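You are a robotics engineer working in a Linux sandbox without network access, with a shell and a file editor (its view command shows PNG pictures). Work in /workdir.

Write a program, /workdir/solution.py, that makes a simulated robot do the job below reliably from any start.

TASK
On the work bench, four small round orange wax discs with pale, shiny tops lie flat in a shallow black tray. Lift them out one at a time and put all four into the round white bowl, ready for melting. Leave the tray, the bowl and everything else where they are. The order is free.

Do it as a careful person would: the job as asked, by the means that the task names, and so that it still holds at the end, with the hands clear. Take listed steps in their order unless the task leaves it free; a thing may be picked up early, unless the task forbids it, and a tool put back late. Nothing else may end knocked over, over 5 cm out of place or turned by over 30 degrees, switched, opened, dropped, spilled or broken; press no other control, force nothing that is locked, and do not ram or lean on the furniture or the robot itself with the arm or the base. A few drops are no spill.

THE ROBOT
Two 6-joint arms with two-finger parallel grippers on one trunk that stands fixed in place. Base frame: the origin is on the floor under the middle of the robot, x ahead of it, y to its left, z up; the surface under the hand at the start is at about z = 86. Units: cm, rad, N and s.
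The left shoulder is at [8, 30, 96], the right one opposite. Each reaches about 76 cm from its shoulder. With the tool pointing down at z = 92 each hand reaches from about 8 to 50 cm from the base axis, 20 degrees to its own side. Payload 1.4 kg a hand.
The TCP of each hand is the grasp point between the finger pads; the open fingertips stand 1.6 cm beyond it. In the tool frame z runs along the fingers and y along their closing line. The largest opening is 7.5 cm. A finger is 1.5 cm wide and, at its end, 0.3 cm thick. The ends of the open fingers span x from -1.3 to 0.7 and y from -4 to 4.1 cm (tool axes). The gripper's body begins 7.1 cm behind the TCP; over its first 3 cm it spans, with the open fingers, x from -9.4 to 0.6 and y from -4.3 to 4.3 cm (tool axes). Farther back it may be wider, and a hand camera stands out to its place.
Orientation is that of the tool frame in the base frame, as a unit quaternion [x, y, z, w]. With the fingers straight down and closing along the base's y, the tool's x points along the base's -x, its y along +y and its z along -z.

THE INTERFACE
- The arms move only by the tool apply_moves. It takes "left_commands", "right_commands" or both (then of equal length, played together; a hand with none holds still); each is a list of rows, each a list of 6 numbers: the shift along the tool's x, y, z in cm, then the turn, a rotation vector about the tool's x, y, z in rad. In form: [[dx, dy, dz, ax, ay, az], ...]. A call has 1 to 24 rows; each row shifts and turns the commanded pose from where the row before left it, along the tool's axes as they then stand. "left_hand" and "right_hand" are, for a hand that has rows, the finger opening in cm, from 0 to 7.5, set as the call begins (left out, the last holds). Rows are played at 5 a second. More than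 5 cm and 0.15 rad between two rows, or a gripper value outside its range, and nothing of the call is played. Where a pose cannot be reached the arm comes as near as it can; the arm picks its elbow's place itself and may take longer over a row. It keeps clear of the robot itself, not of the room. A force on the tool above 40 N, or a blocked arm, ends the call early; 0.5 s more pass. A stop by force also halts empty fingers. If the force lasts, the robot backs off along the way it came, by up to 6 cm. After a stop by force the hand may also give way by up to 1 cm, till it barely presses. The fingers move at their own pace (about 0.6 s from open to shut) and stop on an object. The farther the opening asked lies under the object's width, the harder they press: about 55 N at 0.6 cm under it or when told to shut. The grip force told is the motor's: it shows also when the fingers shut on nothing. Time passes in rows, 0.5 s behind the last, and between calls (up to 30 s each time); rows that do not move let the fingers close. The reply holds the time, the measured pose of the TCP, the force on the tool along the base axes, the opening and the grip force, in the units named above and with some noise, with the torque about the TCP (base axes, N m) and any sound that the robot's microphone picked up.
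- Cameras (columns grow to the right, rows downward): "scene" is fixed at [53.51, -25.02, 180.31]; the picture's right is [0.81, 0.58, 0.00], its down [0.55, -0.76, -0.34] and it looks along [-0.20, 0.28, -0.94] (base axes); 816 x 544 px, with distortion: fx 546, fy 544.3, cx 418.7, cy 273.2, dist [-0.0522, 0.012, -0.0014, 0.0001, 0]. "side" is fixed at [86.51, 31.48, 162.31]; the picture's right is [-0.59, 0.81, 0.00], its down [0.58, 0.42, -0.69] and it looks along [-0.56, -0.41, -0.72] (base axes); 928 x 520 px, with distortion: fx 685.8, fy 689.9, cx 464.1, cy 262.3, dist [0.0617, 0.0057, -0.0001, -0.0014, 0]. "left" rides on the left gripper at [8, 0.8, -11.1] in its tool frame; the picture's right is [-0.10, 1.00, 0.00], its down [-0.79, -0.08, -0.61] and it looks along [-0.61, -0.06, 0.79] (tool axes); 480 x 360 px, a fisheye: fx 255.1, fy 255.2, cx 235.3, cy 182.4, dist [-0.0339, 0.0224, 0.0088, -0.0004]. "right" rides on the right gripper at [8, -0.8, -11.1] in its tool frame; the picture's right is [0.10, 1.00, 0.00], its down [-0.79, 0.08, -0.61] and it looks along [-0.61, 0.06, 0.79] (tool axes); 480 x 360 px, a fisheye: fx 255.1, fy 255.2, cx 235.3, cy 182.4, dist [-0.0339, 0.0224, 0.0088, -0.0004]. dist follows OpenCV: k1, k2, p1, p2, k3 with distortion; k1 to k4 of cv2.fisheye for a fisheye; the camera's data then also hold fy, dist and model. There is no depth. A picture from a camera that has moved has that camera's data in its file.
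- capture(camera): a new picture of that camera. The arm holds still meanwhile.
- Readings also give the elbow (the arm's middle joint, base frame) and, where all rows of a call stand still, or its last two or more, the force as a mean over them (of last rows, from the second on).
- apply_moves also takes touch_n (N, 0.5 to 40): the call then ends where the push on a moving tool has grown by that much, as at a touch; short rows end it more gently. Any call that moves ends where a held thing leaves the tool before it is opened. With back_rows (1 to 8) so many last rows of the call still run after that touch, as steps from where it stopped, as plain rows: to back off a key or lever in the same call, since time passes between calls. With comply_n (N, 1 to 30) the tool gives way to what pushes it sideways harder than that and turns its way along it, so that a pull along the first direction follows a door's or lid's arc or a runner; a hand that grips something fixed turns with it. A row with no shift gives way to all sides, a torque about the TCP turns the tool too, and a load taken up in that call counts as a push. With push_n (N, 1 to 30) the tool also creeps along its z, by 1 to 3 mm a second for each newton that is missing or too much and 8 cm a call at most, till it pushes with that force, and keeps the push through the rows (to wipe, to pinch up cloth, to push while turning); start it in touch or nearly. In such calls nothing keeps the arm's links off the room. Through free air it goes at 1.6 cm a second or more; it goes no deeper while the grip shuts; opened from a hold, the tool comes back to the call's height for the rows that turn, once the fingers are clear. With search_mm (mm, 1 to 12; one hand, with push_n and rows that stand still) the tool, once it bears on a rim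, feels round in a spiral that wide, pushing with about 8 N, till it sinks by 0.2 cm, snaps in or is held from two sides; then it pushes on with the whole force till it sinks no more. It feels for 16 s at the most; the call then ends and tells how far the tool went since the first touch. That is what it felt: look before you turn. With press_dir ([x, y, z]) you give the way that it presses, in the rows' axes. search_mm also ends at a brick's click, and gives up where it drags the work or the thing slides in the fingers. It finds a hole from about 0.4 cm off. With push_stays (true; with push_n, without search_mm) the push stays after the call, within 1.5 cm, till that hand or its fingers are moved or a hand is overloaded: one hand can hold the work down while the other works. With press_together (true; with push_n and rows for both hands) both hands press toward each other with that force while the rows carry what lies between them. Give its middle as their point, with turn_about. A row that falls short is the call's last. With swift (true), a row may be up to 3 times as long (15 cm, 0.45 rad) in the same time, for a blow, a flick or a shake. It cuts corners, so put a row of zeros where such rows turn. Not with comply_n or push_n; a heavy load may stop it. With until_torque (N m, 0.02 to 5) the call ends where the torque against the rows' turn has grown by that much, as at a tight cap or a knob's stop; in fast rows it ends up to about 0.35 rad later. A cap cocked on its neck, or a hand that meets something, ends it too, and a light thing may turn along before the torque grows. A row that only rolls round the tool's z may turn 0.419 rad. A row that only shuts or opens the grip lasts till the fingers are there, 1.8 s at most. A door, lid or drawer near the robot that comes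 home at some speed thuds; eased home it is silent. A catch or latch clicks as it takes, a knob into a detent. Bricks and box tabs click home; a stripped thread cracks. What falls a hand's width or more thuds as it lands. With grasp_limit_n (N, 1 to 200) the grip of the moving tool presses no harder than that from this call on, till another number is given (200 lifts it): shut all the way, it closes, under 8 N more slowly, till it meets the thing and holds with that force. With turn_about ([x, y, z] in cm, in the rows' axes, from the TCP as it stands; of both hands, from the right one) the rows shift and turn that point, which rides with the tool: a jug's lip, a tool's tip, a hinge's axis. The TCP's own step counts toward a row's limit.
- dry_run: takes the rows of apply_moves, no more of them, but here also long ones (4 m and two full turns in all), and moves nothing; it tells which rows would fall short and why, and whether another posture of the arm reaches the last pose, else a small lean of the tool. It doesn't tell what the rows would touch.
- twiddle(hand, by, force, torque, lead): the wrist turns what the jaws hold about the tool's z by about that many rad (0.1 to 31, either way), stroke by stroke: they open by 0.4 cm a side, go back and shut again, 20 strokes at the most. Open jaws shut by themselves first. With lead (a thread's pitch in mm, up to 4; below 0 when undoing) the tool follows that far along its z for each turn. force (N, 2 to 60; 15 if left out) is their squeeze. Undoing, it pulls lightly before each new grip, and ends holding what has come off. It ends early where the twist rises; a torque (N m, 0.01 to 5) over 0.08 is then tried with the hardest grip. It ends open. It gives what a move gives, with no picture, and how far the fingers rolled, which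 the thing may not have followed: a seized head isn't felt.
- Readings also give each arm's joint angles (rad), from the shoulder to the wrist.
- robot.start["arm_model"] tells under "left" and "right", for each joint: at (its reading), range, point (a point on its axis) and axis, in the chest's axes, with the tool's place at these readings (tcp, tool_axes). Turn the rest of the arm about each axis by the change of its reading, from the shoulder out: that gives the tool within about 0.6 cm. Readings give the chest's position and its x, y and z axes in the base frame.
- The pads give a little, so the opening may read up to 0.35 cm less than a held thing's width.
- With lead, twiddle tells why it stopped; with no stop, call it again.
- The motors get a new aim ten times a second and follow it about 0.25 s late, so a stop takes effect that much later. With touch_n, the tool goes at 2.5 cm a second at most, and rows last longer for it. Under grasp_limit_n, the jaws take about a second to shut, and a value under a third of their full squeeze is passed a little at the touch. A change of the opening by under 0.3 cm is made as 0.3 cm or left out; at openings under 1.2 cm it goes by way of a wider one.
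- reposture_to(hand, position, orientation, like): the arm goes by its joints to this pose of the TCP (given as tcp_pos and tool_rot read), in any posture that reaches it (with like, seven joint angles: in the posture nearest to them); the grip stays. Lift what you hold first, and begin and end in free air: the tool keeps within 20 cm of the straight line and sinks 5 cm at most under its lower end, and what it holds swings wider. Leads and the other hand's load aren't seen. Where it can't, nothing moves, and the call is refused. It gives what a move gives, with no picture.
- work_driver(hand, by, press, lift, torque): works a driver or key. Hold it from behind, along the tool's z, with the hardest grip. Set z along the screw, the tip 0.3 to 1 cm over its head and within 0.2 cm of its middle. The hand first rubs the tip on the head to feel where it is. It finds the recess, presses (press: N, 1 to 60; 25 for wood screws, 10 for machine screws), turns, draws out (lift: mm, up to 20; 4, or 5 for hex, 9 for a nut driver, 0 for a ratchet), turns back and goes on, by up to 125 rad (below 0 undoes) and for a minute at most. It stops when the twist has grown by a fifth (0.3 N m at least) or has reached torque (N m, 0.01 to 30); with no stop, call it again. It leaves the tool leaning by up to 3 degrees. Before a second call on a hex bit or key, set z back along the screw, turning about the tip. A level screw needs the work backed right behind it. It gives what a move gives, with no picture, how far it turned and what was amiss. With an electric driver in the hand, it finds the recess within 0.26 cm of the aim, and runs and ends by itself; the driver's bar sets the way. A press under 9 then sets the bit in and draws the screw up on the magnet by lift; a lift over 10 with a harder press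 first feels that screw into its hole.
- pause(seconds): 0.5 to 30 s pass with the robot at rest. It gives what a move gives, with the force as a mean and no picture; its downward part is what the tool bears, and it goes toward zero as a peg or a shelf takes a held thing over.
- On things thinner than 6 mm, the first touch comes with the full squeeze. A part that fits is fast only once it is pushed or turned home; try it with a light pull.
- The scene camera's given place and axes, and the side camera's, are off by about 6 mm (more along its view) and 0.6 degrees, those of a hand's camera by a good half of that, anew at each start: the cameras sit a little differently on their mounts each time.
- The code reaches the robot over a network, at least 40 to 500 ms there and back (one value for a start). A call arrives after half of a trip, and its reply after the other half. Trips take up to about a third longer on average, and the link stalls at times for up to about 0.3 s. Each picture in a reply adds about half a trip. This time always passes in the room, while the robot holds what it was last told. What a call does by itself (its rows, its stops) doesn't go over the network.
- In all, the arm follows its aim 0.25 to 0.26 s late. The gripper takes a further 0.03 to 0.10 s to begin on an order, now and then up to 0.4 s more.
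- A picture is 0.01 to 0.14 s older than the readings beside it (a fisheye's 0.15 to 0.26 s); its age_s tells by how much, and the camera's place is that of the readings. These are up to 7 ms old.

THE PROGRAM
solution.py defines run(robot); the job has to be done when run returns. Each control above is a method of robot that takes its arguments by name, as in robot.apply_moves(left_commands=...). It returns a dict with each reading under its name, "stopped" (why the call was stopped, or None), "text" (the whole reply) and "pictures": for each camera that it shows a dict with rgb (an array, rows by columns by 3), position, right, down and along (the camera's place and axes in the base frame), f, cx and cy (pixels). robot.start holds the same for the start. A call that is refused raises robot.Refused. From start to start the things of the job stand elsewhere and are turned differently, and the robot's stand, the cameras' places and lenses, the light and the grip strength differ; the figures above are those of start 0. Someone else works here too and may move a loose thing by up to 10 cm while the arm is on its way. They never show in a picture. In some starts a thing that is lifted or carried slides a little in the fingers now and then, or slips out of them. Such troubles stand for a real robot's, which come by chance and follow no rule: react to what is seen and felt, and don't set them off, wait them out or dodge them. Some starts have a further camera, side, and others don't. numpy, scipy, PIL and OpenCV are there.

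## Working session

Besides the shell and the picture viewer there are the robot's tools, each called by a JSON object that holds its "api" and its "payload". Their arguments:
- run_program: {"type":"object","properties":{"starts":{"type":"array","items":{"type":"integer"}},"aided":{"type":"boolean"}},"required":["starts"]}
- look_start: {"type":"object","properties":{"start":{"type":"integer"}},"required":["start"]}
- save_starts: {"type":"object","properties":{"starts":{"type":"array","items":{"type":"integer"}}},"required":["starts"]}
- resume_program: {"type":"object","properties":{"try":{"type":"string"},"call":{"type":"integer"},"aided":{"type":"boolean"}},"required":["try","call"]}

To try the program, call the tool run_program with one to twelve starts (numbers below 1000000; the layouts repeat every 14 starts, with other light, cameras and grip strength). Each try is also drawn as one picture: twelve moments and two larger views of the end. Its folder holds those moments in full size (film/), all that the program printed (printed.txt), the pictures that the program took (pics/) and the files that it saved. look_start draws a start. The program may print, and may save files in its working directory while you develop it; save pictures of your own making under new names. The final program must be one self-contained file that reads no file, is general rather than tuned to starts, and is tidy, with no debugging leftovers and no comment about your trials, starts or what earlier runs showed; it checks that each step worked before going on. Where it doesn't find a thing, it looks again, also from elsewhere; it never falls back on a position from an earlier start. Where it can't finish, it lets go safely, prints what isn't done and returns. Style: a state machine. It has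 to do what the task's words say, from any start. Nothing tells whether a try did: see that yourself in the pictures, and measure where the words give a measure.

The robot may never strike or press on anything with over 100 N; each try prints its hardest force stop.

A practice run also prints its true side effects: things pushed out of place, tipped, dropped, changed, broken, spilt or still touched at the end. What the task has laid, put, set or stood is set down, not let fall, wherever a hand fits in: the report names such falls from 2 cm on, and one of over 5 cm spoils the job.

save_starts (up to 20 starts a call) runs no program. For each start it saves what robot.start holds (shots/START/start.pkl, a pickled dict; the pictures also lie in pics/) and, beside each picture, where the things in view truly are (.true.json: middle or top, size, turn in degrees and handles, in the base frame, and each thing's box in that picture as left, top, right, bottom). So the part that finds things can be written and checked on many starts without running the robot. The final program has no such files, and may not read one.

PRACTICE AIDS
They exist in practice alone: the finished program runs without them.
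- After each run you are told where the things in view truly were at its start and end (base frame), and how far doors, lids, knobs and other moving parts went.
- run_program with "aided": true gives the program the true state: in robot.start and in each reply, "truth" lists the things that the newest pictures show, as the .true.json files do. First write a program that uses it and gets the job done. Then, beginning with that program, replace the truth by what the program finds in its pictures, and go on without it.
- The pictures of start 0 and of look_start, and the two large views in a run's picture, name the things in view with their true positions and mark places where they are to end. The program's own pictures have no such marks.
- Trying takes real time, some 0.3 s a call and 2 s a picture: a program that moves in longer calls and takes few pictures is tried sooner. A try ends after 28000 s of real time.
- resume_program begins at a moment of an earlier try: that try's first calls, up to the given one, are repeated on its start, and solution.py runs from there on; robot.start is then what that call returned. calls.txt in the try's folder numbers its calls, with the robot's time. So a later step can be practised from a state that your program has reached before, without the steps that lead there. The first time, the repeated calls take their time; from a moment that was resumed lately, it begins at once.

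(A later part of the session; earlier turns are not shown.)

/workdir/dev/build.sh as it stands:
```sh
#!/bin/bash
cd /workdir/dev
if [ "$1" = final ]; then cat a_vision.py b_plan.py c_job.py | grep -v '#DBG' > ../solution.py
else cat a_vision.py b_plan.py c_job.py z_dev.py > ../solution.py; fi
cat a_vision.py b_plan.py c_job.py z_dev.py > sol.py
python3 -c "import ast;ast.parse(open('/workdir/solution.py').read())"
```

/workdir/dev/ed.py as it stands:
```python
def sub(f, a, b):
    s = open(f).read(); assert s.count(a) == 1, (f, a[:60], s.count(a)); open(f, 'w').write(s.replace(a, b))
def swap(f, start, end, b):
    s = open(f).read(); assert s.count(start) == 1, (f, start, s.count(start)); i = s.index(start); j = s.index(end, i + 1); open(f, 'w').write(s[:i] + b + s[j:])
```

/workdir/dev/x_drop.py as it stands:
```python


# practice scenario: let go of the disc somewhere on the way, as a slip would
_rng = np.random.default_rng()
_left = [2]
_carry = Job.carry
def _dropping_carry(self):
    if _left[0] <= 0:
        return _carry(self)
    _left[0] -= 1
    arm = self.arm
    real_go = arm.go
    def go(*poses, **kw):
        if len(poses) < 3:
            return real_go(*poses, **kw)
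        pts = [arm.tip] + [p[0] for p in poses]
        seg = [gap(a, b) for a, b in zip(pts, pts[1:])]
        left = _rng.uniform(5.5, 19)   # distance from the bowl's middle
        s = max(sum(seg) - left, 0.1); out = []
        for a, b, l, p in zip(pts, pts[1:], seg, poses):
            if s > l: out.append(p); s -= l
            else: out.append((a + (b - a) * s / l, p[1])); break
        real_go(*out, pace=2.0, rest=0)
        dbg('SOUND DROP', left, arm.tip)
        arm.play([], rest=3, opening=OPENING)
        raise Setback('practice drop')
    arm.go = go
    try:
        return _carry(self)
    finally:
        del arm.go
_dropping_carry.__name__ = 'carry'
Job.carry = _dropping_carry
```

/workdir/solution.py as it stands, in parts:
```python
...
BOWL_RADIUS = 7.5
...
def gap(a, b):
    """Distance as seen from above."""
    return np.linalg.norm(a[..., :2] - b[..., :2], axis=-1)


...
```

{"api": "run_program", "payload": {"starts": [32,19,14,24,16], "aided": true}}

```text
start 32: the program ran to its end; ended at 14 s after 6 calls; force stops 0; side effects: none; picture: runs/018_start32/film.png
truly, at the start (base frame, cm): wax disc middle [46.0, -17.0, 87.2], turned 90.0 degrees; washing bowl middle [49.6, 18.6, 89.1], turned -93.0 degrees; wax disc middle [46.0, -7.0, 87.2], turned 90.0 degrees; wax disc middle [52.0, -17.0, 87.2], turned 90.0 degrees; wax disc middle [52.0, -7.0, 87.2], turned 90.0 degrees; makeup tray middle [49.0, -12.0, 87.0], turned 90.0 degrees; cleaning cloth middle [50.7, 48.2, 86.3], its own corners [[60.0, 41.6, 86.3], [57.2, 57.1, 86.3], [41.7, 54.6, 86.3], [44.5, 39.1, 86.4]], 100% lying open; tablet drawer middle [57.5, -43.6, 72.8], slid to 0.0 (shut 0.0, open 33.0); pill crusher lever middle [72.0, -36.7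, 95.6], turned to -75.0 degrees (shut -75.0, open 0.0); pill crusher middle [72.0, -40.5, 88.1], turned 0.0 degrees; saline bottle middle [73.0, -24.0, 91.4], turned -90.0 degrees; comb middle [65.0, 27.0, 86.2], turned -94.0 degrees; battery tester slider middle [68.7, -11.5, 88.9], slid to -0.0 (shut 0.0, open 1.4); saline bottle cap middle [73.0, -24.0, 96.3], turned -90.0 degrees; battery tester middle [67.0, -8.0, 87.5], turned -90.0 degrees; tablet middle [69.2, -52.3, 86.7], turned -90.0 degrees
truly, at the end (base frame, cm): wax disc middle [46.0, -17.0, 87.2], turned 90.0 degrees; washing bowl middle [49.6, 18.6, 89.1], turned -93.0 degrees; wax disc middle [46.0, -7.0, 87.2], turned 90.0 degrees; wax disc middle [52.0, -17.0, 87.2], turned 90.0 degrees; wax disc middle [52.0, -7.0, 87.2], turned 90.0 degrees; makeup tray middle [49.0, -12.0, 87.0], turned 90.0 degrees; battery tester middle [67.0, -8.0, 87.5], turned -90.0 degrees; battery tester slider middle [68.7, -11.5, 88.9], slid to -0.0 (shut 0.0, open 1.4); rechargeable battery middle [65.7, 5.0, 87.1], turned -90.0 degrees; rechargeable battery middle [68.6, 5.0, 87.1], turned -90.0 degrees; battery tray middle [70.0, 5.0, 86.8], turned -90.0 degrees; dental drawer middle [57.5, 3.5, 72.8], slid to 0.0 (shut 0.0, open 33.0); rechargeable battery middle [71.5, 5.0, 87.1], turned -90.0 degrees; saline bottle cap middle [73.0, -24.0, 96.3], turned -90.0 degrees; rechargeable battery middle [74.4, 5.0, 87.1], turned -90.0 degrees; saline bottle middle [73.0, -24.0, 91.4], turned -90.0 degrees
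truly, parts that move: tablet drawer slides from 0 (shut) to 330 (open) mm: 0 at the start, 0 to 0 on the way, 0 at the end; pill crusher lever turns from -75 (shut) to 0 (open) degrees: -75 at the start, -75 to -75 on the way, -75 at the end; battery tester slider slides from 0 (shut) to 14 (open) mm: -0 at the start, -0 to -0 on the way, -0 at the end; battery drawer slides from 0 (shut) to 330 (open) mm: 0 at the start, 0 to 0 on the way, 0 at the end; dental drawer slides from 0 (shut) to 330 (open) mm: 0 at the start, 0 to 0 on the way, 0 at the end
Traceback (most recent call last):
  File "solution.py", line 1050, in run
    _run(P())
    ~~~~^^^^^
  File "solution.py", line 1015, in run
    Job(robot).run()
    ~~~~~~~~~~~~~~^^
  File "solution.py", line 760, in run
    state = state()
  File "solution.py", line 815, in approach
    heights = [8.0] * (gap(plan.place, self.layout.bowl) < BOWL_RADIUS + 9) + [4.6, max(2.4, plan.aside[2] + 1.6)]
              ~~~~~~^~~~~~~~~~~~~~~~~~~~~~~~~~~~~~~~~~~~~~~~~~~~~~~~~~~~~~~
TypeError: can't multiply sequence by non-int of type 'numpy.bool'

start 19: the program ran to its end; ended at 13 s after 6 calls; force stops 0; side effects: none; picture: runs/018_start19/film.png
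truly, at the start (base frame, cm): wax disc middle [45.2, -12.0, 87.2], turned 90.0 degrees; washing bowl middle [50.2, 22.7, 89.1], turned -84.0 degrees; wax disc middle [45.2, -2.0, 87.2], turned 90.0 degrees; wax disc middle [51.2, -12.0, 87.2], turned 90.0 degrees; wax disc middle [51.2, -2.0, 87.2], turned 90.0 degrees; makeup tray middle [48.2, -7.0, 87.0], turned 90.0 degrees; tablet drawer middle [57.5, -38.6, 72.8], slid to 0.0 (shut 0.0, open 33.0); cleaning cloth middle [50.7, 53.2, 86.3], its own corners [[60.0, 46.6, 86.3], [57.2, 62.1, 86.3], [41.7, 59.6, 86.3], [44.5, 44.1, 86.4]], 100% lying open; pill crusher middle [72.0, -35.5, 88.1], turned 0.0 degrees; pill crusher lever middle [72.0, -31.7, 95.6], turned to -75.0 degrees (shut -75.0, open 0.0); comb middle [64.2, 32.0, 86.2], turned -94.0 degrees; saline bottle middle [73.0, -19.0, 91.4], turned -90.0 degrees; tablet middle [69.2, -50.5, 86.7], turned -90.0 degrees; saline bottle cap middle [73.0, -19.0, 96.3], turned -90.0 degrees; battery tester slider middle [67.9, -6.5, 88.9], slid to -0.0 (shut 0.0, open 1.4); tablet dish middle [71.0, -50.5, 86.6], turned -90.0 degrees
truly, at the end (base frame, cm): wax disc middle [45.2, -12.0, 87.2], turned 90.0 degrees; washing bowl middle [50.2, 22.7, 89.1], turned -84.0 degrees; wax disc middle [45.2, -2.0, 87.2], turned 90.0 degrees; wax disc middle [51.2, -12.0, 87.2], turned 90.0 degrees; wax disc middle [51.2, -2.0, 87.2], turned 90.0 degrees; makeup tray middle [48.2, -7.0, 87.0], turned 90.0 degrees; battery tester middle [66.2, -3.0, 87.5], turned -90.0 degrees; battery tester slider middle [67.9, -6.5, 88.9], slid to -0.0 (shut 0.0, open 1.4); rechargeable battery middle [64.9, 10.0, 87.1], turned -90.0 degrees; rechargeable battery middle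 [67.8, 10.0, 87.1], turned -90.0 degrees; battery tray middle [69.2, 10.0, 86.8], turned -90.0 degrees; dental drawer middle [57.5, 8.5, 72.8], slid to 0.0 (shut 0.0, open 33.0); rechargeable battery middle [70.7, 10.0, 87.1], turned -90.0 degrees; rechargeable battery middle [73.6, 10.0, 87.1], turned -90.0 degrees; saline bottle cap middle [73.0, -19.0, 96.3], turned -90.0 degrees; saline bottle middle [73.0, -19.0, 91.4], turned -90.0 degrees
truly, parts that move: tablet drawer slides from 0 (shut) to 330 (open) mm: 0 at the start, 0 to 0 on the way, 0 at the end; pill crusher lever turns from -75 (shut) to 0 (open) degrees: -75 at the start, -75 to -75 on the way, -75 at the end; battery tester slider slides from 0 (shut) to 14 (open) mm: -0 at the start, -0 to -0 on the way, -0 at the end; battery drawer slides from 0 (shut) to 330 (open) mm: 0 at the start, 0 to 0 on the way, 0 at the end; dental drawer slides from 0 (shut) to 330 (open) mm: 0 at the start, 0 to 0 on the way, 0 at the end
Traceback (most recent call last):
  File "solution.py", line 1050, in run
    _run(P())
    ~~~~^^^^^
  File "solution.py", line 1015, in run
    Job(robot).run()
    ~~~~~~~~~~~~~~^^
  File "solution.py", line 760, in run
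    state = state()
  File "solution.py", line 815, in approach
    heights = [8.0] * (gap(plan.place, self.layout.bowl) < BOWL_RADIUS + 9) + [4.6, max(2.4, plan.aside[2] + 1.6)]
              ~~~~~~^~~~~~~~~~~~~~~~~~~~~~~~~~~~~~~~~~~~~~~~~~~~~~~~~~~~~~~
TypeError: can't multiply sequence by non-int of type 'numpy.bool'

start 14: the program ran to its end; ended at 13 s after 6 calls; force stops 0; side effects: none; picture: runs/018_start14/film.png
truly, at the start (base frame, cm): wax disc middle [50.0, -22.2, 87.2], turned 90.0 degrees; washing bowl middle [47.1, 11.2, 89.1], turned -47.0 degrees; wax disc middle [50.0, -12.2, 87.2], turned 90.0 degrees; wax disc middle [56.0, -22.2, 87.2], turned 90.0 degrees; wax disc middle [56.0, -12.2, 87.2], turned 90.0 degrees; makeup tray middle [53.0, -17.2, 87.0], turned 90.0 degrees; cleaning cloth middle [50.7, 48.2, 86.3], its own corners [[60.0, 41.6, 86.3], [57.2, 57.1, 86.3], [41.7, 54.6, 86.3], [44.5, 39.1, 86.4]], 100% lying open; tablet drawer middle [57.5, -43.6, 72.8], slid to 0.0 (shut 0.0, open 33.0); comb middle [69.0, 21.8, 86.2], turned -94.0 degrees; battery drawer middle [57.5, 51.2, 72.8], slid to 0.0 (shut 0.0, open 33.0); pill crusher lever middle [72.0, -36.7, 95.6], turned to -75.0 degrees (shut -75.0, open 0.0); pill crusher middle [72.0, -40.5, 88.1], turned 0.0 degrees; saline bottle middle [73.0, -24.0, 91.4], turned -90.0 degrees; water jug middle [72.0, 40.8, 92.3], turned 90.0 degrees; saline bottle cap middle [73.0, -24.0, 96.3], turned -90.0 degrees; battery tester middle [71.0, -13.2, 87.5], turned -90.0 degrees
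truly, at the end (base frame, cm): wax disc middle [50.0, -22.2, 87.2], turned 90.0 degrees; washing bowl middle [47.1, 11.2, 89.1], turned -47.0 degrees; wax disc middle [50.0, -12.2, 87.2], turned 90.0 degrees; wax disc middle [56.0, -22.2, 87.2], turned 90.0 degrees; wax disc middle [56.0, -12.2, 87.2], turned 90.0 degrees; makeup tray middle [53.0, -17.2, 87.0], turned 90.0 degrees; battery tester middle [71.0, -13.2, 87.5], turned -90.0 degrees; battery tester slider middle [72.7, -16.7, 88.9], slid to -0.0 (shut 0.0, open 1.4); cleaning cloth middle [50.7, 48.2, 86.3], its own corners [[60.0, 41.6, 86.3], [57.2, 57.1, 86.3], [41.7, 54.6, 86.3], [44.5, 39.1, 86.4]], 100% lying open; saline bottle cap middle [73.0, -24.0, 96.3], turned -90.0 degrees; rechargeable battery middle [69.7, -0.2, 87.1], turned -90.0 degrees; saline bottle middle [73.0, -24.0, 91.4], turned -90.0 degrees; rechargeable battery middle [72.6, -0.2, 87.1], turned -90.0 degrees; battery tray middle [74.0, -0.2, 86.8], turned -90.0 degrees; rechargeable battery middle [75.5, -0.2, 87.1], turned -90.0 degrees; dental drawer middle [57.5, 3.5, 72.8], slid to 0.0 (shut 0.0, open 33.0)
truly, parts that move: tablet drawer slides from 0 (shut) to 330 (open) mm: 0 at the start, 0 to 0 on the way, 0 at the end; battery drawer slides from 0 (shut) to 330 (open) mm: 0 at the start, 0 to 0 on the way, 0 at the end; pill crusher lever turns from -75 (shut) to 0 (open) degrees: -75 at the start, -75 to -75 on the way, -75 at the end; battery tester slider slides from 0 (shut) to 14 (open) mm: -0 at the start, -0 to -0 on the way, -0 at the end; dental drawer slides from 0 (shut) to 330 (open) mm: 0 at the start, 0 to 0 on the way, 0 at the end
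Traceback (most recent call last):
  File "solution.py", line 1050, in run
    _run(P())
    ~~~~^^^^^
  File "solution.py", line 1015, in run
    Job(robot).run()
    ~~~~~~~~~~~~~~^^
  File "solution.py", line 760, in run
    state = state()
  File "solution.py", line 815, in approach
    heights = [8.0] * (gap(plan.place, self.layout.bowl) < BOWL_RADIUS + 9) + [4.6, max(2.4, plan.aside[2] + 1.6)]
              ~~~~~~^~~~~~~~~~~~~~~~~~~~~~~~~~~~~~~~~~~~~~~~~~~~~~~~~~~~~~~
TypeError: can't multiply sequence by non-int of type 'numpy.bool'

start 24: the program ran to its end; ended at 15 s after 6 calls; force stops 0; side effects: none; picture: runs/018_start24/film.png
truly, at the start (base frame, cm): wax disc middle [40.5, -12.0, 87.2], turned 90.0 degrees; washing bowl middle [44.4, 31.0, 89.1], turned 33.0 degrees; wax disc middle [40.5, -2.0, 87.2], turned 90.0 degrees; wax disc middle [46.5, -12.0, 87.2], turned 90.0 degrees; wax disc middle [46.5, -2.0, 87.2], turned 90.0 degrees; tablet drawer middle [52.5, -38.6, 72.8], slid to 0.0 (shut 0.0, open 33.0); makeup tray middle [43.5, -7.0, 87.0], turned 90.0 degrees; cleaning cloth middle [45.7, 53.2, 86.3], its own corners [[55.0, 46.6, 86.3], [52.2, 62.1, 86.3], [36.7, 59.6, 86.3], [39.5, 44.1, 86.4]], 100% lying open; pill crusher middle [67.0, -35.5, 88.1], turned 0.0 degrees; pill crusher lever middle [67.0, -31.7, 95.6], turned to -75.0 degrees (shut -75.0, open 0.0); comb middle [59.5, 32.0, 86.2], turned -94.0 degrees; tablet middle [64.2, -47.3, 86.7], turned -90.0 degrees; saline bottle middle [68.0, -19.0, 91.4], turned -90.0 degrees; saline bottle cap middle [68.0, -19.0, 96.3], turned -90.0 degrees; tablet middle [64.2, -50.5, 86.7], turned -90.0 degrees; tablet middle [67.8, -47.3, 86.7], turned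 -90.0 degrees
truly, at the end (base frame, cm): wax disc middle [40.5, -12.0, 87.2], turned 90.0 degrees; washing bowl middle [44.4, 31.0, 89.1], turned 33.0 degrees; wax disc middle [40.5, -2.0, 87.2], turned 90.0 degrees; wax disc middle [46.5, -12.0, 87.2], turned 90.0 degrees; wax disc middle [46.5, -2.0, 87.2], turned 90.0 degrees; makeup tray middle [43.5, -7.0, 87.0], turned 90.0 degrees; battery tester middle [61.5, -3.0, 87.5], turned -90.0 degrees; rechargeable battery middle [60.2, 10.0, 87.1], turned -90.0 degrees; battery tester slider middle [63.2, -6.5, 88.9], slid to -0.0 (shut 0.0, open 1.4); rechargeable battery middle [63.1, 10.0, 87.1], turned -90.0 degrees; battery tray middle [64.5, 10.0, 86.8], turned -90.0 degrees; dental drawer middle [52.5, 8.5, 72.8], slid to 0.0 (shut 0.0, open 33.0); rechargeable battery middle [66.0, 10.0, 87.1], turned -90.0 degrees; rechargeable battery middle [68.9, 10.0, 87.1], turned -90.0 degrees; saline bottle cap middle [68.0, -19.0, 96.3], turned -90.0 degrees; saline bottle middle [68.0, -19.0, 91.4], turned -90.0 degrees
truly, parts that move: tablet drawer slides from 0 (shut) to 330 (open) mm: 0 at the start, 0 to 0 on the way, 0 at the end; pill crusher lever turns from -75 (shut) to 0 (open) degrees: -75 at the start, -75 to -75 on the way, -75 at the end; battery tester slider slides from 0 (shut) to 14 (open) mm: -0 at the start, -0 to -0 on the way, -0 at the end; second monday morning lid turns from 0 (shut) to 115 (open) degrees: -0 at the start, -0 to -0 on the way, -0 at the end; battery drawer slides from 0 (shut) to 330 (open) mm: 0 at the start, 0 to 0 on the way, 0 at the end; dental drawer slides from 0 (shut) to 330 (open) mm: 0 at the start, 0 to 0 on the way, 0 at the end
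Traceback (most recent call last):
  File "solution.py", line 1050, in run
    _run(P())
    ~~~~^^^^^
  File "solution.py", line 1015, in run
    Job(robot).run()
    ~~~~~~~~~~~~~~^^
  File "solution.py", line 760, in run
    state = state()
  File "solution.py", line 815, in approach
    heights = [8.0] * (gap(plan.place, self.layout.bowl) < BOWL_RADIUS + 9) + [4.6, max(2.4, plan.aside[2] + 1.6)]
              ~~~~~~^~~~~~~~~~~~~~~~~~~~~~~~~~~~~~~~~~~~~~~~~~~~~~~~~~~~~~~
TypeError: can't multiply sequence by non-int of type 'numpy.bool'

start 16: the program ran to its end; ended at 14 s after 6 calls; force stops 0; side effects: none; picture: runs/018_start16/film.png
truly, at the start (base frame, cm): wax disc middle [55.0, -22.7, 87.2], turned 90.0 degrees; washing bowl middle [52.5, 18.8, 89.1], turned -169.0 degrees; wax disc middle [55.0, -12.7, 87.2], turned 90.0 degrees; wax disc middle [61.0, -22.7, 87.2], turned 90.0 degrees; wax disc middle [61.0, -12.7, 87.2], turned 90.0 degrees; makeup tray middle [58.0, -17.7, 87.0], turned 90.0 degrees; cleaning cloth middle [55.7, 48.2, 86.3], its own corners [[65.0, 41.6, 86.3], [62.2, 57.1, 86.3], [46.7, 54.6, 86.3], [49.5, 39.1, 86.4]], 100% lying open; tablet drawer middle [62.5, -43.6, 72.8], slid to 0.0 (shut 0.0, open 33.0); battery drawer middle [62.5, 51.2, 72.8], slid to 0.0 (shut 0.0, open 33.0); comb middle [74.0, 21.3, 86.2], turned -94.0 degrees; pill crusher lever middle [77.0, -36.7, 95.6], turned to -75.0 degrees (shut -75.0, open 0.0); dental drawer middle [62.5, 3.5, 72.8], slid to 0.0 (shut 0.0, open 33.0); pill crusher middle [77.0, -40.5, 88.1], turned 0.0 degrees; saline bottle middle [78.0, -24.0, 91.4], turned -90.0 degrees; water jug middle [77.0, 40.3, 92.3], turned 90.0 degrees; saline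 bottle cap middle [78.0, -24.0, 96.3], turned -90.0 degrees
truly, at the end (base frame, cm): wax disc middle [55.0, -22.7, 87.2], turned 90.0 degrees; washing bowl middle [52.5, 18.8, 89.1], turned -169.0 degrees; wax disc middle [55.0, -12.7, 87.2], turned 90.0 degrees; wax disc middle [61.0, -22.7, 87.2], turned 90.0 degrees; wax disc middle [61.0, -12.7, 87.2], turned 90.0 degrees; makeup tray middle [58.0, -17.7, 87.0], turned 90.0 degrees; battery tester middle [76.0, -13.7, 87.5], turned -90.0 degrees; battery tester slider middle [77.7, -17.2, 88.9], slid to -0.0 (shut 0.0, open 1.4); saline bottle cap middle [78.0, -24.0, 96.3], turned -90.0 degrees; rechargeable battery middle [74.7, -0.7, 87.1], turned -90.0 degrees; saline bottle middle [78.0, -24.0, 91.4], turned -90.0 degrees; rechargeable battery middle [77.6, -0.7, 87.1], turned -90.0 degrees; battery tray middle [79.0, -0.7, 86.8], turned -90.0 degrees; cleaning cloth middle [55.7, 48.2, 86.3], its own corners [[65.0, 41.6, 86.3], [62.2, 57.1, 86.3], [46.7, 54.6, 86.3], [49.5, 39.1, 86.4]], 100% lying open; rechargeable battery middle [80.5, -0.7, 87.1], turned -90.0 degrees; dental drawer middle [62.5, 3.5, 72.8], slid to 0.0 (shut 0.0, open 33.0)
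truly, parts that move: tablet drawer slides from 0 (shut) to 330 (open) mm: 0 at the start, 0 to 0 on the way, 0 at the end; battery drawer slides from 0 (shut) to 330 (open) mm: 0 at the start, 0 to 0 on the way, 0 at the end; pill crusher lever turns from -75 (shut) to 0 (open) degrees: -75 at the start, -75 to -75 on the way, -75 at the end; dental drawer slides from 0 (shut) to 330 (open) mm: 0 at the start, 0 to 0 on the way, 0 at the end; battery tester slider slides from 0 (shut) to 14 (open) mm: -0 at the start, -0 to -0 on the way, -0 at the end
Traceback (most recent call last):
  File "solution.py", line 1050, in run
    _run(P())
    ~~~~^^^^^
  File "solution.py", line 1015, in run
    Job(robot).run()
    ~~~~~~~~~~~~~~^^
  File "solution.py", line 760, in run
    state = state()
  File "solution.py", line 815, in approach
    heights = [8.0] * (gap(plan.place, self.layout.bowl) < BOWL_RADIUS + 9) + [4.6, max(2.4, plan.aside[2] + 1.6)]
              ~~~~~~^~~~~~~~~~~~~~~~~~~~~~~~~~~~~~~~~~~~~~~~~~~~~~~~~~~~~~~
TypeError: can't multiply sequence by non-int of type 'numpy.bool'
```

```bash
cd /workdir/dev; ./build.sh; python3 t_sum2.py $(cd ../runs; ls -d 018_*) | grep -v -E 'b[234][0-9]\.[0-9] .*(BOWL|>T dz|>B dz)'
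```

```text
== 018_start14

25 r [50.0,-12.2,87.2] b23.6 8.0 0 room 4.0 lean 8 >T
== 018_start16

24 r [55.0,-12.7,87.2] b31.6 19.0 0 room 4.0 lean 8 >B
== 018_start19

24 l [45.2,-2.0,87.2] b25.2 17.0 0 room 4.1 lean 8
== 018_start24

22 l [40.5,-2.0,87.2] b33.2 8.0 0 room 4.0 lean 8
== 018_start32

24 l [46.0,-7.0,87.2] b25.9 24.0 0 room 4.1 lean 8
```

```bash
cd /workdir/dev; python3 - <<'E'
from ed import *
sub('c_job.py','''        heights = [8.0] * (gap(plan.place, self.layout.bowl) < BOWL_RADIUS + 9) + [4.6, max(2.4, plan.aside[2] + 1.6)]
''','''        heights = [4.6, max(2.4, plan.aside[2] + 1.6)]
        if gap(plan.place, self.layout.bowl) < BOWL_RADIUS + 9:
            heights.insert(0, 8.0)
''')
E
./build.sh; sed 's/uniform(5.5, 19)/uniform(8.3, 11.8)/' x_drop.py >> ../solution.py
```

```text
(no output)
```

{"api": "run_program", "payload": {"starts": [32], "aided": true}}

```text
start 32: the program ran to its end; ended at 529 s after 318 calls; force stops 0; side effects: none; picture: runs/019_start32/film.png
truly, at the start (base frame, cm): wax disc middle [46.0, -17.0, 87.2], turned 90.0 degrees; washing bowl middle [49.6, 18.6, 89.1], turned -93.0 degrees; wax disc middle [46.0, -7.0, 87.2], turned 90.0 degrees; wax disc middle [52.0, -17.0, 87.2], turned 90.0 degrees; wax disc middle [52.0, -7.0, 87.2], turned 90.0 degrees; makeup tray middle [49.0, -12.0, 87.0], turned 90.0 degrees; cleaning cloth middle [50.7, 48.2, 86.3], its own corners [[60.0, 41.6, 86.3], [57.2, 57.1, 86.3], [41.7, 54.6, 86.3], [44.5, 39.1, 86.4]], 100% lying open; tablet drawer middle [57.5, -43.6, 72.8], slid to 0.0 (shut 0.0, open 33.0); pill crusher lever middle [72.0, -36.7, 95.6], turned to -75.0 degrees (shut -75.0, open 0.0); pill crusher middle [72.0, -40.5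, 88.1], turned 0.0 degrees; saline bottle middle [73.0, -24.0, 91.4], turned -90.0 degrees; comb middle [65.0, 27.0, 86.2], turned -94.0 degrees; battery tester slider middle [68.7, -11.5, 88.9], slid to -0.0 (shut 0.0, open 1.4); saline bottle cap middle [73.0, -24.0, 96.3], turned -90.0 degrees; battery tester middle [67.0, -8.0, 87.5], turned -90.0 degrees; tablet middle [69.2, -52.3, 86.7], turned -90.0 degrees
truly, at the end (base frame, cm): wax disc middle [51.3, 20.9, 88.0], turned 158.0 degrees; washing bowl middle [49.6, 18.6, 89.1], turned -93.0 degrees; wax disc middle [52.1, 18.3, 87.2], turned 170.0 degrees; wax disc middle [49.0, 16.2, 87.2], turned 141.0 degrees; wax disc middle [47.4, 19.6, 87.2], turned 122.0 degrees; cleaning cloth middle [50.7, 48.2, 86.3], its own corners [[60.0, 41.6, 86.3], [57.2, 57.1, 86.3], [41.7, 54.6, 86.3], [44.5, 39.1, 86.4]], 100% lying open; makeup tray middle [49.7, -11.8, 87.0], turned 88.0 degrees; folded glasses middle [55.0, 66.0, 88.1], turned -100.0 degrees; tablet drawer middle [57.5, -43.6, 72.8], slid to 0.0 (shut 0.0, open 33.0); water jug middle [68.0, 46.0, 92.3], turned 90.0 degrees; comb middle [65.0, 27.0, 86.2], turned -94.0 degrees; battery drawer middle [57.5, 51.2, 72.8], slid to 0.0 (shut 0.0, open 33.0); pill crusher lever middle [72.0, -36.7, 95.6], turned to -75.0 degrees (shut -75.0, open 0.0); tablet middle [69.2, -52.3, 86.7], turned -90.0 degrees; pill crusher middle [72.0, -40.5, 88.1], turned 0.0 degrees; tablet middle [69.2, -55.5, 86.7], turned -90.0 degrees
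truly, parts that move: tablet drawer slides from 0 (shut) to 330 (open) mm: 0 at the start, 0 to 0 on the way, 0 at the end; pill crusher lever turns from -75 (shut) to 0 (open) degrees: -75 at the start, -75 to -75 on the way, -75 at the end; battery tester slider slides from 0 (shut) to 14 (open) mm: -0 at the start, -0 to -0 on the way, -0 at the end; battery drawer slides from 0 (shut) to 330 (open) mm: 0 at the start, 0 to 0 on the way, 0 at the end; dental drawer slides from 0 (shut) to 330 (open) mm: 0 at the start, 0 to 0 on the way, 0 at the end
Setback in carry: practice drop
Setback in grip: the fingers don't get down beside the disc
Setback in carry: practice drop
Done: all discs are in the bowl.
attempts 14
```

```bash
cd /workdir/dev; python3 t_sum2.py $(cd ../runs; ls -d 019_*) | grep -v -E 'b[234][0-9]\.[0-9] .*(BOWL|>T dz|>B dz)'
```

```text
== 019_start32

24 l [46.0,-7.0,87.2] b25.9 24.0 0 room 4.1 lean 8 dz-0.0 | l23 w3.65 DROP 8.69  heard: thu
77 r [49.2,8.9,86.8] b9.7 42.5 45 room 2.2 lean 8 >T q.51 q.65 BLK
132 l [49.1,8.9,86.8] b9.7 26.0 -15 room 2.3 lean 8 shove [-3.4 -1.1 -0. ] q.78 dz0.4
184 r [45.8,8.0,86.8] b11.3 27.0 0 room 3.9 lean 8 shove [ 3.0 -1.8 -0. ] dz0.1
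228 l [48.9,5.8,86.8] b12.8 17.6 -15 room 3.7 lean 8 q.66 dz0.2 | l12 w3.69 DROP 9.10 
293 l [50.4,8.3,86.8] b10.3 33.4 -15 room 2.8 lean 8 shove [-3.4 -1.1 -0. ] q.63 dz0.2
347 l [47.5,7.3,86.8] b11.5 14.1 -30 room 4.0 lean 8 shove [-3.4 -0.9 -0. ] dz-0.3
393 l [43.9,5.8,86.8] b14.0 8.1 0 room 3.7 lean 8 q.77 dz-0.0 | l9 w3.69 BOWL dz-0.1
```

{"api": "run_program", "payload": {"starts": [19,14,24,16,35], "aided": true}}

```text
start 19: the program ran to its end; ended at 391 s after 242 calls; force stops 0; side effects: none; picture: runs/020_start19/film.png
truly, at the start (base frame, cm): wax disc middle [45.2, -12.0, 87.2], turned 90.0 degrees; washing bowl middle [50.2, 22.7, 89.1], turned -84.0 degrees; wax disc middle [45.2, -2.0, 87.2], turned 90.0 degrees; wax disc middle [51.2, -12.0, 87.2], turned 90.0 degrees; wax disc middle [51.2, -2.0, 87.2], turned 90.0 degrees; makeup tray middle [48.2, -7.0, 87.0], turned 90.0 degrees; tablet drawer middle [57.5, -38.6, 72.8], slid to 0.0 (shut 0.0, open 33.0); cleaning cloth middle [50.7, 53.2, 86.3], its own corners [[60.0, 46.6, 86.3], [57.2, 62.1, 86.3], [41.7, 59.6, 86.3], [44.5, 44.1, 86.4]], 100% lying open; pill crusher middle [72.0, -35.5, 88.1], turned 0.0 degrees; pill crusher lever middle [72.0, -31.7, 95.6], turned to -75.0 degrees (shut -75.0, open 0.0); comb middle [64.2, 32.0, 86.2], turned -94.0 degrees; saline bottle middle [73.0, -19.0, 91.4], turned -90.0 degrees; tablet middle [69.2, -50.5, 86.7], turned -90.0 degrees; saline bottle cap middle [73.0, -19.0, 96.3], turned -90.0 degrees; battery tester slider middle [67.9, -6.5, 88.9], slid to -0.0 (shut 0.0, open 1.4); tablet dish middle [71.0, -50.5, 86.6], turned -90.0 degrees
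truly, at the end (base frame, cm): wax disc middle [49.7, 20.2, 87.2], turned 127.0 degrees; washing bowl middle [50.2, 22.6, 89.1], turned -84.0 degrees; wax disc middle [52.7, 22.9, 87.2], turned -160.0 degrees; wax disc middle [51.2, 24.8, 88.1], turned 141.0 degrees; wax disc middle [48.0, 23.6, 87.2], turned 115.0 degrees; cleaning cloth middle [50.7, 53.2, 86.3], its own corners [[60.0, 46.6, 86.3], [57.2, 62.1, 86.3], [41.7, 59.6, 86.3], [44.5, 44.1, 86.4]], 100% lying open; comb middle [64.2, 32.0, 86.2], turned -94.0 degrees; tablet drawer middle [57.5, -38.6, 72.8], slid to 0.0 (shut 0.0, open 33.0); water jug middle [67.2, 51.0, 92.3], turned 90.0 degrees; second monday morning lid middle [46.1, -74.6, 88.1], turned to -0.0 degrees (shut 0.0, open 115.0); makeup tray middle [48.7, -7.6, 87.0], turned 89.0 degrees; folded glasses middle [55.0, 71.0, 88.1], turned -100.0 degrees; battery drawer middle [57.5, 56.2, 72.8], slid to 0.0 (shut 0.0, open 33.0); second tuesday morning lid middle [46.3, -77.4, 88.1], turned to -0.0 degrees (shut 0.0, open 115.0); tablet middle [69.2, -50.5, 86.7], turned -90.0 degrees; pill crusher lever middle [72.0, -31.7, 95.6], turned to -75.0 degrees (shut -75.0, open 0.0)
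truly, parts that move: tablet drawer slides from 0 (shut) to 330 (open) mm: 0 at the start, 0 to 0 on the way, 0 at the end; pill crusher lever turns from -75 (shut) to 0 (open) degrees: -75 at the start, -75 to -75 on the way, -75 at the end; battery tester slider slides from 0 (shut) to 14 (open) mm: -0 at the start, -0 to -0 on the way, -0 at the end; battery drawer slides from 0 (shut) to 330 (open) mm: 0 at the start, 0 to 0 on the way, 0 at the end; dental drawer slides from 0 (shut) to 330 (open) mm: 0 at the start, 0 to 0 on the way, 0 at the end; second monday morning lid turns from 0 (shut) to 115 (open) degrees: -0 at the start, -0 to -0 on the way, -0 at the end; second tuesday morning lid turns from 0 (shut) to 115 (open) degrees: -0 at the start, -0 to -0 on the way, -0 at the end
Setback in carry: practice drop
Setback in carry: practice drop
Done: all discs are in the bowl.
attempts 10

start 14: the program ran to its end; ended at 414 s after 237 calls; force stops 0; side effects: wax disc was dropped, not set down; wax disc was let fall 9 cm into its place; picture: runs/020_start14/film.png
truly, at the start (base frame, cm): wax disc middle [50.0, -22.2, 87.2], turned 90.0 degrees; washing bowl middle [47.1, 11.2, 89.1], turned -47.0 degrees; wax disc middle [50.0, -12.2, 87.2], turned 90.0 degrees; wax disc middle [56.0, -22.2, 87.2], turned 90.0 degrees; wax disc middle [56.0, -12.2, 87.2], turned 90.0 degrees; makeup tray middle [53.0, -17.2, 87.0], turned 90.0 degrees; cleaning cloth middle [50.7, 48.2, 86.3], its own corners [[60.0, 41.6, 86.3], [57.2, 57.1, 86.3], [41.7, 54.6, 86.3], [44.5, 39.1, 86.4]], 100% lying open; tablet drawer middle [57.5, -43.6, 72.8], slid to 0.0 (shut 0.0, open 33.0); comb middle [69.0, 21.8, 86.2], turned -94.0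 degrees; battery drawer middle [57.5, 51.2, 72.8], slid to 0.0 (shut 0.0, open 33.0); pill crusher lever middle [72.0, -36.7, 95.6], turned to -75.0 degrees (shut -75.0, open 0.0); pill crusher middle [72.0, -40.5, 88.1], turned 0.0 degrees; saline bottle middle [73.0, -24.0, 91.4], turned -90.0 degrees; water jug middle [72.0, 40.8, 92.3], turned 90.0 degrees; saline bottle cap middle [73.0, -24.0, 96.3], turned -90.0 degrees; battery tester middle [71.0, -13.2, 87.5], turned -90.0 degrees
truly, at the end (base frame, cm): wax disc middle [45.2, 12.0, 87.2], turned 120.0 degrees; washing bowl middle [47.1, 11.2, 89.1], turned -47.0 degrees; wax disc middle [46.4, 3.1, 86.8], turned 110.0 degrees; wax disc middle [47.4, 13.5, 88.0], turned 132.0 degrees; wax disc middle [49.0, 10.0, 87.2], turned 23.0 degrees; cleaning cloth middle [50.7, 48.2, 86.3], its own corners [[60.0, 41.6, 86.3], [57.2, 57.1, 86.3], [41.7, 54.6, 86.3], [44.5, 39.1, 86.4]], 100% lying open; makeup tray middle [53.2, -17.8, 87.0], turned 90.0 degrees; folded glasses middle [55.0, 66.0, 88.1], turned -100.0 degrees; tablet drawer middle [57.5, -43.6, 72.8], slid to 0.0 (shut 0.0, open 33.0); battery drawer middle [57.5, 51.2, 72.8], slid to 0.0 (shut 0.0, open 33.0); pill crusher lever middle [72.0, -36.7, 95.6], turned to -75.0 degrees (shut -75.0, open 0.0); water jug middle [72.0, 40.8, 92.3], turned 90.0 degrees; tablet middle [69.2, -52.3, 86.7], turned -90.0 degrees; pill crusher middle [72.0, -40.5, 88.1], turned 0.0 degrees; tablet middle [69.2, -55.5, 86.7], turned -90.0 degrees; second monday morning lid middle [46.1, -79.6, 88.1], turned to -0.0 degrees (shut 0.0, open 115.0)
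truly, parts that move: tablet drawer slides from 0 (shut) to 330 (open) mm: 0 at the start, 0 to 0 on the way, 0 at the end; battery drawer slides from 0 (shut) to 330 (open) mm: 0 at the start, 0 to 0 on the way, 0 at the end; pill crusher lever turns from -75 (shut) to 0 (open) degrees: -75 at the start, -75 to -75 on the way, -75 at the end; battery tester slider slides from 0 (shut) to 14 (open) mm: -0 at the start, -0 to -0 on the way, -0 at the end; dental drawer slides from 0 (shut) to 330 (open) mm: 0 at the start, 0 to 0 on the way, 0 at the end; second monday morning lid turns from 0 (shut) to 115 (open) degrees: -0 at the start, -0 to -0 on the way, -0 at the end
Setback in carry: practice drop
Setback in carry: practice drop
No hand fits in at the discs that are left.
Not done: 1 of the 4 discs are not known to be in the bowl.
attempts 10

start 24: the program ran to its end; ended at 432 s after 218 calls; force stops 0; side effects: none; picture: runs/020_start24/film.png
truly, at the start (base frame, cm): wax disc middle [40.5, -12.0, 87.2], turned 90.0 degrees; washing bowl middle [44.4, 31.0, 89.1], turned 33.0 degrees; wax disc middle [40.5, -2.0, 87.2], turned 90.0 degrees; wax disc middle [46.5, -12.0, 87.2], turned 90.0 degrees; wax disc middle [46.5, -2.0, 87.2], turned 90.0 degrees; tablet drawer middle [52.5, -38.6, 72.8], slid to 0.0 (shut 0.0, open 33.0); makeup tray middle [43.5, -7.0, 87.0], turned 90.0 degrees; cleaning cloth middle [45.7, 53.2, 86.3], its own corners [[55.0, 46.6, 86.3], [52.2, 62.1, 86.3], [36.7, 59.6, 86.3], [39.5, 44.1, 86.4]], 100% lying open; pill crusher middle [67.0, -35.5, 88.1], turned 0.0 degrees; pill crusher lever middle [67.0, -31.7, 95.6], turned to -75.0 degrees (shut -75.0, open 0.0); comb middle [59.5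, 32.0, 86.2], turned -94.0 degrees; tablet middle [64.2, -47.3, 86.7], turned -90.0 degrees; saline bottle middle [68.0, -19.0, 91.4], turned -90.0 degrees; saline bottle cap middle [68.0, -19.0, 96.3], turned -90.0 degrees; tablet middle [64.2, -50.5, 86.7], turned -90.0 degrees; tablet middle [67.8, -47.3, 86.7], turned -90.0 degrees
truly, at the end (base frame, cm): wax disc middle [42.2, 31.7, 87.2], turned 143.0 degrees; washing bowl middle [44.4, 31.0, 89.1], turned 33.0 degrees; wax disc middle [47.0, 29.7, 88.1], turned -173.0 degrees; wax disc middle [44.2, 28.5, 87.2], turned 124.0 degrees; wax disc middle [46.8, 32.4, 87.2], turned 161.0 degrees; cleaning cloth middle [45.7, 53.2, 86.3], its own corners [[55.0, 46.6, 86.3], [52.2, 62.1, 86.3], [36.7, 59.6, 86.3], [39.5, 44.1, 86.4]], 100% lying open; comb middle [59.5, 32.0, 86.2], turned -94.0 degrees; tablet drawer middle [52.5, -38.6, 72.8], slid to 0.0 (shut 0.0, open 33.0); water jug middle [62.5, 51.0, 92.3], turned 90.0 degrees; tablet middle [64.2, -47.3, 86.7], turned -90.0 degrees; tablet middle [64.2, -50.5, 86.7], turned -90.0 degrees; pill crusher lever middle [67.0, -31.7, 95.6], turned to -75.0 degrees (shut -75.0, open 0.0); folded glasses middle [50.0, 71.0, 88.1], turned -100.0 degrees; battery drawer middle [52.5, 56.2, 72.8], slid to 0.0 (shut 0.0, open 33.0); makeup tray middle [44.3, -6.5, 87.0], turned 89.0 degrees; second monday morning lid middle [41.1, -74.6, 88.1], turned to -0.0 degrees (shut 0.0, open 115.0)
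truly, parts that move: tablet drawer slides from 0 (shut) to 330 (open) mm: 0 at the start, 0 to 0 on the way, 0 at the end; pill crusher lever turns from -75 (shut) to 0 (open) degrees: -75 at the start, -75 to -75 on the way, -75 at the end; battery tester slider slides from 0 (shut) to 14 (open) mm: -0 at the start, -0 to -0 on the way, -0 at the end; second monday morning lid turns from 0 (shut) to 115 (open) degrees: -0 at the start, -0 to -0 on the way, -0 at the end; battery drawer slides from 0 (shut) to 330 (open) mm: 0 at the start, 0 to 0 on the way, 0 at the end; dental drawer slides from 0 (shut) to 330 (open) mm: 0 at the start, 0 to 0 on the way, 0 at the end
Setback in carry: practice drop
Setback in carry: practice drop
Setback in shove: the finger doesn't get in beside the disc
Done: all discs are in the bowl.
attempts 9

start 16: the program ran to its end; ended at 546 s after 295 calls; force stops 0; side effects: none; picture: runs/020_start16/film.png
truly, at the start (base frame, cm): wax disc middle [55.0, -22.7, 87.2], turned 90.0 degrees; washing bowl middle [52.5, 18.8, 89.1], turned -169.0 degrees; wax disc middle [55.0, -12.7, 87.2], turned 90.0 degrees; wax disc middle [61.0, -22.7, 87.2], turned 90.0 degrees; wax disc middle [61.0, -12.7, 87.2], turned 90.0 degrees; makeup tray middle [58.0, -17.7, 87.0], turned 90.0 degrees; cleaning cloth middle [55.7, 48.2, 86.3], its own corners [[65.0, 41.6, 86.3], [62.2, 57.1, 86.3], [46.7, 54.6, 86.3], [49.5, 39.1, 86.4]], 100% lying open; tablet drawer middle [62.5, -43.6, 72.8], slid to 0.0 (shut 0.0, open 33.0); battery drawer middle [62.5, 51.2, 72.8], slid to 0.0 (shut 0.0, open 33.0); comb middle [74.0, 21.3, 86.2], turned -94.0 degrees; pill crusher lever middle [77.0, -36.7, 95.6], turned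 to -75.0 degrees (shut -75.0, open 0.0); dental drawer middle [62.5, 3.5, 72.8], slid to 0.0 (shut 0.0, open 33.0); pill crusher middle [77.0, -40.5, 88.1], turned 0.0 degrees; saline bottle middle [78.0, -24.0, 91.4], turned -90.0 degrees; water jug middle [77.0, 40.3, 92.3], turned 90.0 degrees; saline bottle cap middle [78.0, -24.0, 96.3], turned -90.0 degrees
truly, at the end (base frame, cm): wax disc middle [53.2, 21.3, 87.2], turned 133.0 degrees; washing bowl middle [52.5, 18.9, 89.1], turned -169.0 degrees; wax disc middle [54.6, 18.2, 87.2], turned -153.0 degrees; wax disc middle [51.0, 16.8, 88.0], turned 157.0 degrees; wax disc middle [50.1, 19.2, 87.2], turned 128.0 degrees; cleaning cloth middle [55.7, 48.2, 86.3], its own corners [[65.0, 41.6, 86.3], [62.2, 57.1, 86.3], [46.7, 54.6, 86.3], [49.5, 39.1, 86.4]], 100% lying open; makeup tray middle [58.2, -17.9, 87.0], turned 90.0 degrees; folded glasses middle [60.0, 66.0, 88.1], turned -100.0 degrees; tablet drawer middle [62.5, -43.6, 72.8], slid to 0.0 (shut 0.0, open 33.0); battery drawer middle [62.5, 51.2, 72.8], slid to 0.0 (shut 0.0, open 33.0)
truly, parts that move: tablet drawer slides from 0 (shut) to 330 (open) mm: 0 at the start, 0 to 0 on the way, 0 at the end; battery drawer slides from 0 (shut) to 330 (open) mm: 0 at the start, 0 to 0 on the way, 0 at the end; pill crusher lever turns from -75 (shut) to 0 (open) degrees: -75 at the start, -75 to -75 on the way, -75 at the end; dental drawer slides from 0 (shut) to 330 (open) mm: 0 at the start, 0 to 0 on the way, 0 at the end; battery tester slider slides from 0 (shut) to 14 (open) mm: -0 at the start, -0 to -0 on the way, -0 at the end
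Setback in carry: practice drop
Setback in carry: practice drop
Done: all discs are in the bowl.
attempts 12

start 35: the program ran to its end; ended at 654 s after 382 calls; force stops 0; side effects: none; picture: runs/020_start35/film.png
truly, at the start (base frame, cm): wax disc middle [50.0, -17.4, 87.2], turned 90.0 degrees; washing bowl middle [48.9, 22.8, 89.1], turned -79.0 degrees; wax disc middle [50.0, -7.4, 87.2], turned 90.0 degrees; wax disc middle [56.0, -17.4, 87.2], turned 90.0 degrees; wax disc middle [56.0, -7.4, 87.2], turned 90.0 degrees; makeup tray middle [53.0, -12.4, 87.0], turned 90.0 degrees; tablet drawer middle [57.5, -38.6, 72.8], slid to 0.0 (shut 0.0, open 33.0); cleaning cloth middle [50.7, 53.2, 86.3], its own corners [[60.0, 46.6, 86.3], [57.2, 62.1, 86.3], [41.7, 59.6, 86.3], [44.5, 44.1, 86.4]], 100% lying open; pill crusher middle [72.0, -35.5, 88.1], turned 0.0 degrees; pill crusher lever middle [72.0, -31.7, 95.6], turned to -75.0 degrees (shut -75.0, open 0.0); tablet middle [69.2, -47.3, 86.7], turned -90.0 degrees; saline bottle middle [73.0, -19.0, 91.4], turned -90.0 degrees; saline bottle cap middle [73.0, -19.0, 96.3], turned -90.0 degrees; tablet middle [69.2, -50.5, 86.7], turned -90.0 degrees; dental drawer middle [57.5, 8.5, 72.8], slid to 0.0 (shut 0.0, open 33.0); tablet middle [72.8, -47.3, 86.7], turned -90.0 degrees
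truly, at the end (base frame, cm): wax disc middle [49.8, 25.3, 87.4], turned 146.0 degrees; washing bowl middle [48.9, 22.8, 89.1], turned -79.0 degrees; wax disc middle [51.2, 21.8, 87.2], turned -173.0 degrees; wax disc middle [47.7, 20.3, 87.2], turned -166.0 degrees; wax disc middle [46.6, 23.7, 87.2], turned 124.0 degrees; cleaning cloth middle [50.7, 53.2, 86.3], its own corners [[60.0, 46.6, 86.3], [57.2, 62.1, 86.3], [41.7, 59.6, 86.3], [44.5, 44.1, 86.4]], 100% lying open; tablet drawer middle [57.5, -38.6, 72.8], slid to 0.0 (shut 0.0, open 33.0); makeup tray middle [53.6, -12.7, 87.0], turned 89.0 degrees; second monday morning lid middle [46.1, -74.6, 88.1], turned to -0.0 degrees (shut 0.0, open 115.0); folded glasses middle [55.0, 71.0, 88.1], turned -100.0 degrees; tablet middle [69.2, -47.3, 86.7], turned -90.0 degrees; battery drawer middle [57.5, 56.2, 72.8], slid to 0.0 (shut 0.0, open 33.0); second tuesday morning lid middle [46.3, -77.4, 88.1], turned to -0.0 degrees (shut 0.0, open 115.0); tablet middle [69.2, -50.5, 86.7], turned -90.0 degrees; pill crusher lever middle [72.0, -31.7, 95.6], turned to -75.0 degrees (shut -75.0, open 0.0); comb middle [69.0, 26.6, 86.2], turned -94.0 degrees
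truly, parts that move: tablet drawer slides from 0 (shut) to 330 (open) mm: 0 at the start, 0 to 0 on the way, 0 at the end; pill crusher lever turns from -75 (shut) to 0 (open) degrees: -75 at the start, -75 to -75 on the way, -75 at the end; dental drawer slides from 0 (shut) to 330 (open) mm: 0 at the start, 0 to 0 on the way, 0 at the end; battery tester slider slides from 0 (shut) to 14 (open) mm: -0 at the start, -0 to -0 on the way, -0 at the end; second monday morning lid turns from 0 (shut) to 115 (open) degrees: -0 at the start, -0 to -0 on the way, -0 at the end; battery drawer slides from 0 (shut) to 330 (open) mm: 0 at the start, 0 to 0 on the way, 0 at the end; second tuesday morning lid turns from 0 (shut) to 115 (open) degrees: -0 at the start, -0 to -0 on the way, -0 at the end
Setback in carry: practice drop
Setback in carry: practice drop
Setback in approach: the disc is not where it was
Setback in carry: stopped in row 13 (left hand): the held thing left the tool; the commanded pose is now the measured one
Setback in grip: the fingers don't get down beside the disc
Setback in approach: the fingers don't get in beside the disc
Setback in shove: the finger doesn't get in beside the disc
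Setback in shove: the finger doesn't get in beside the disc
Setback in approach: the fingers don't get in beside the disc
Setback in shove: the finger doesn't get in beside the disc
Done: all discs are in the bowl.
attempts 20
```

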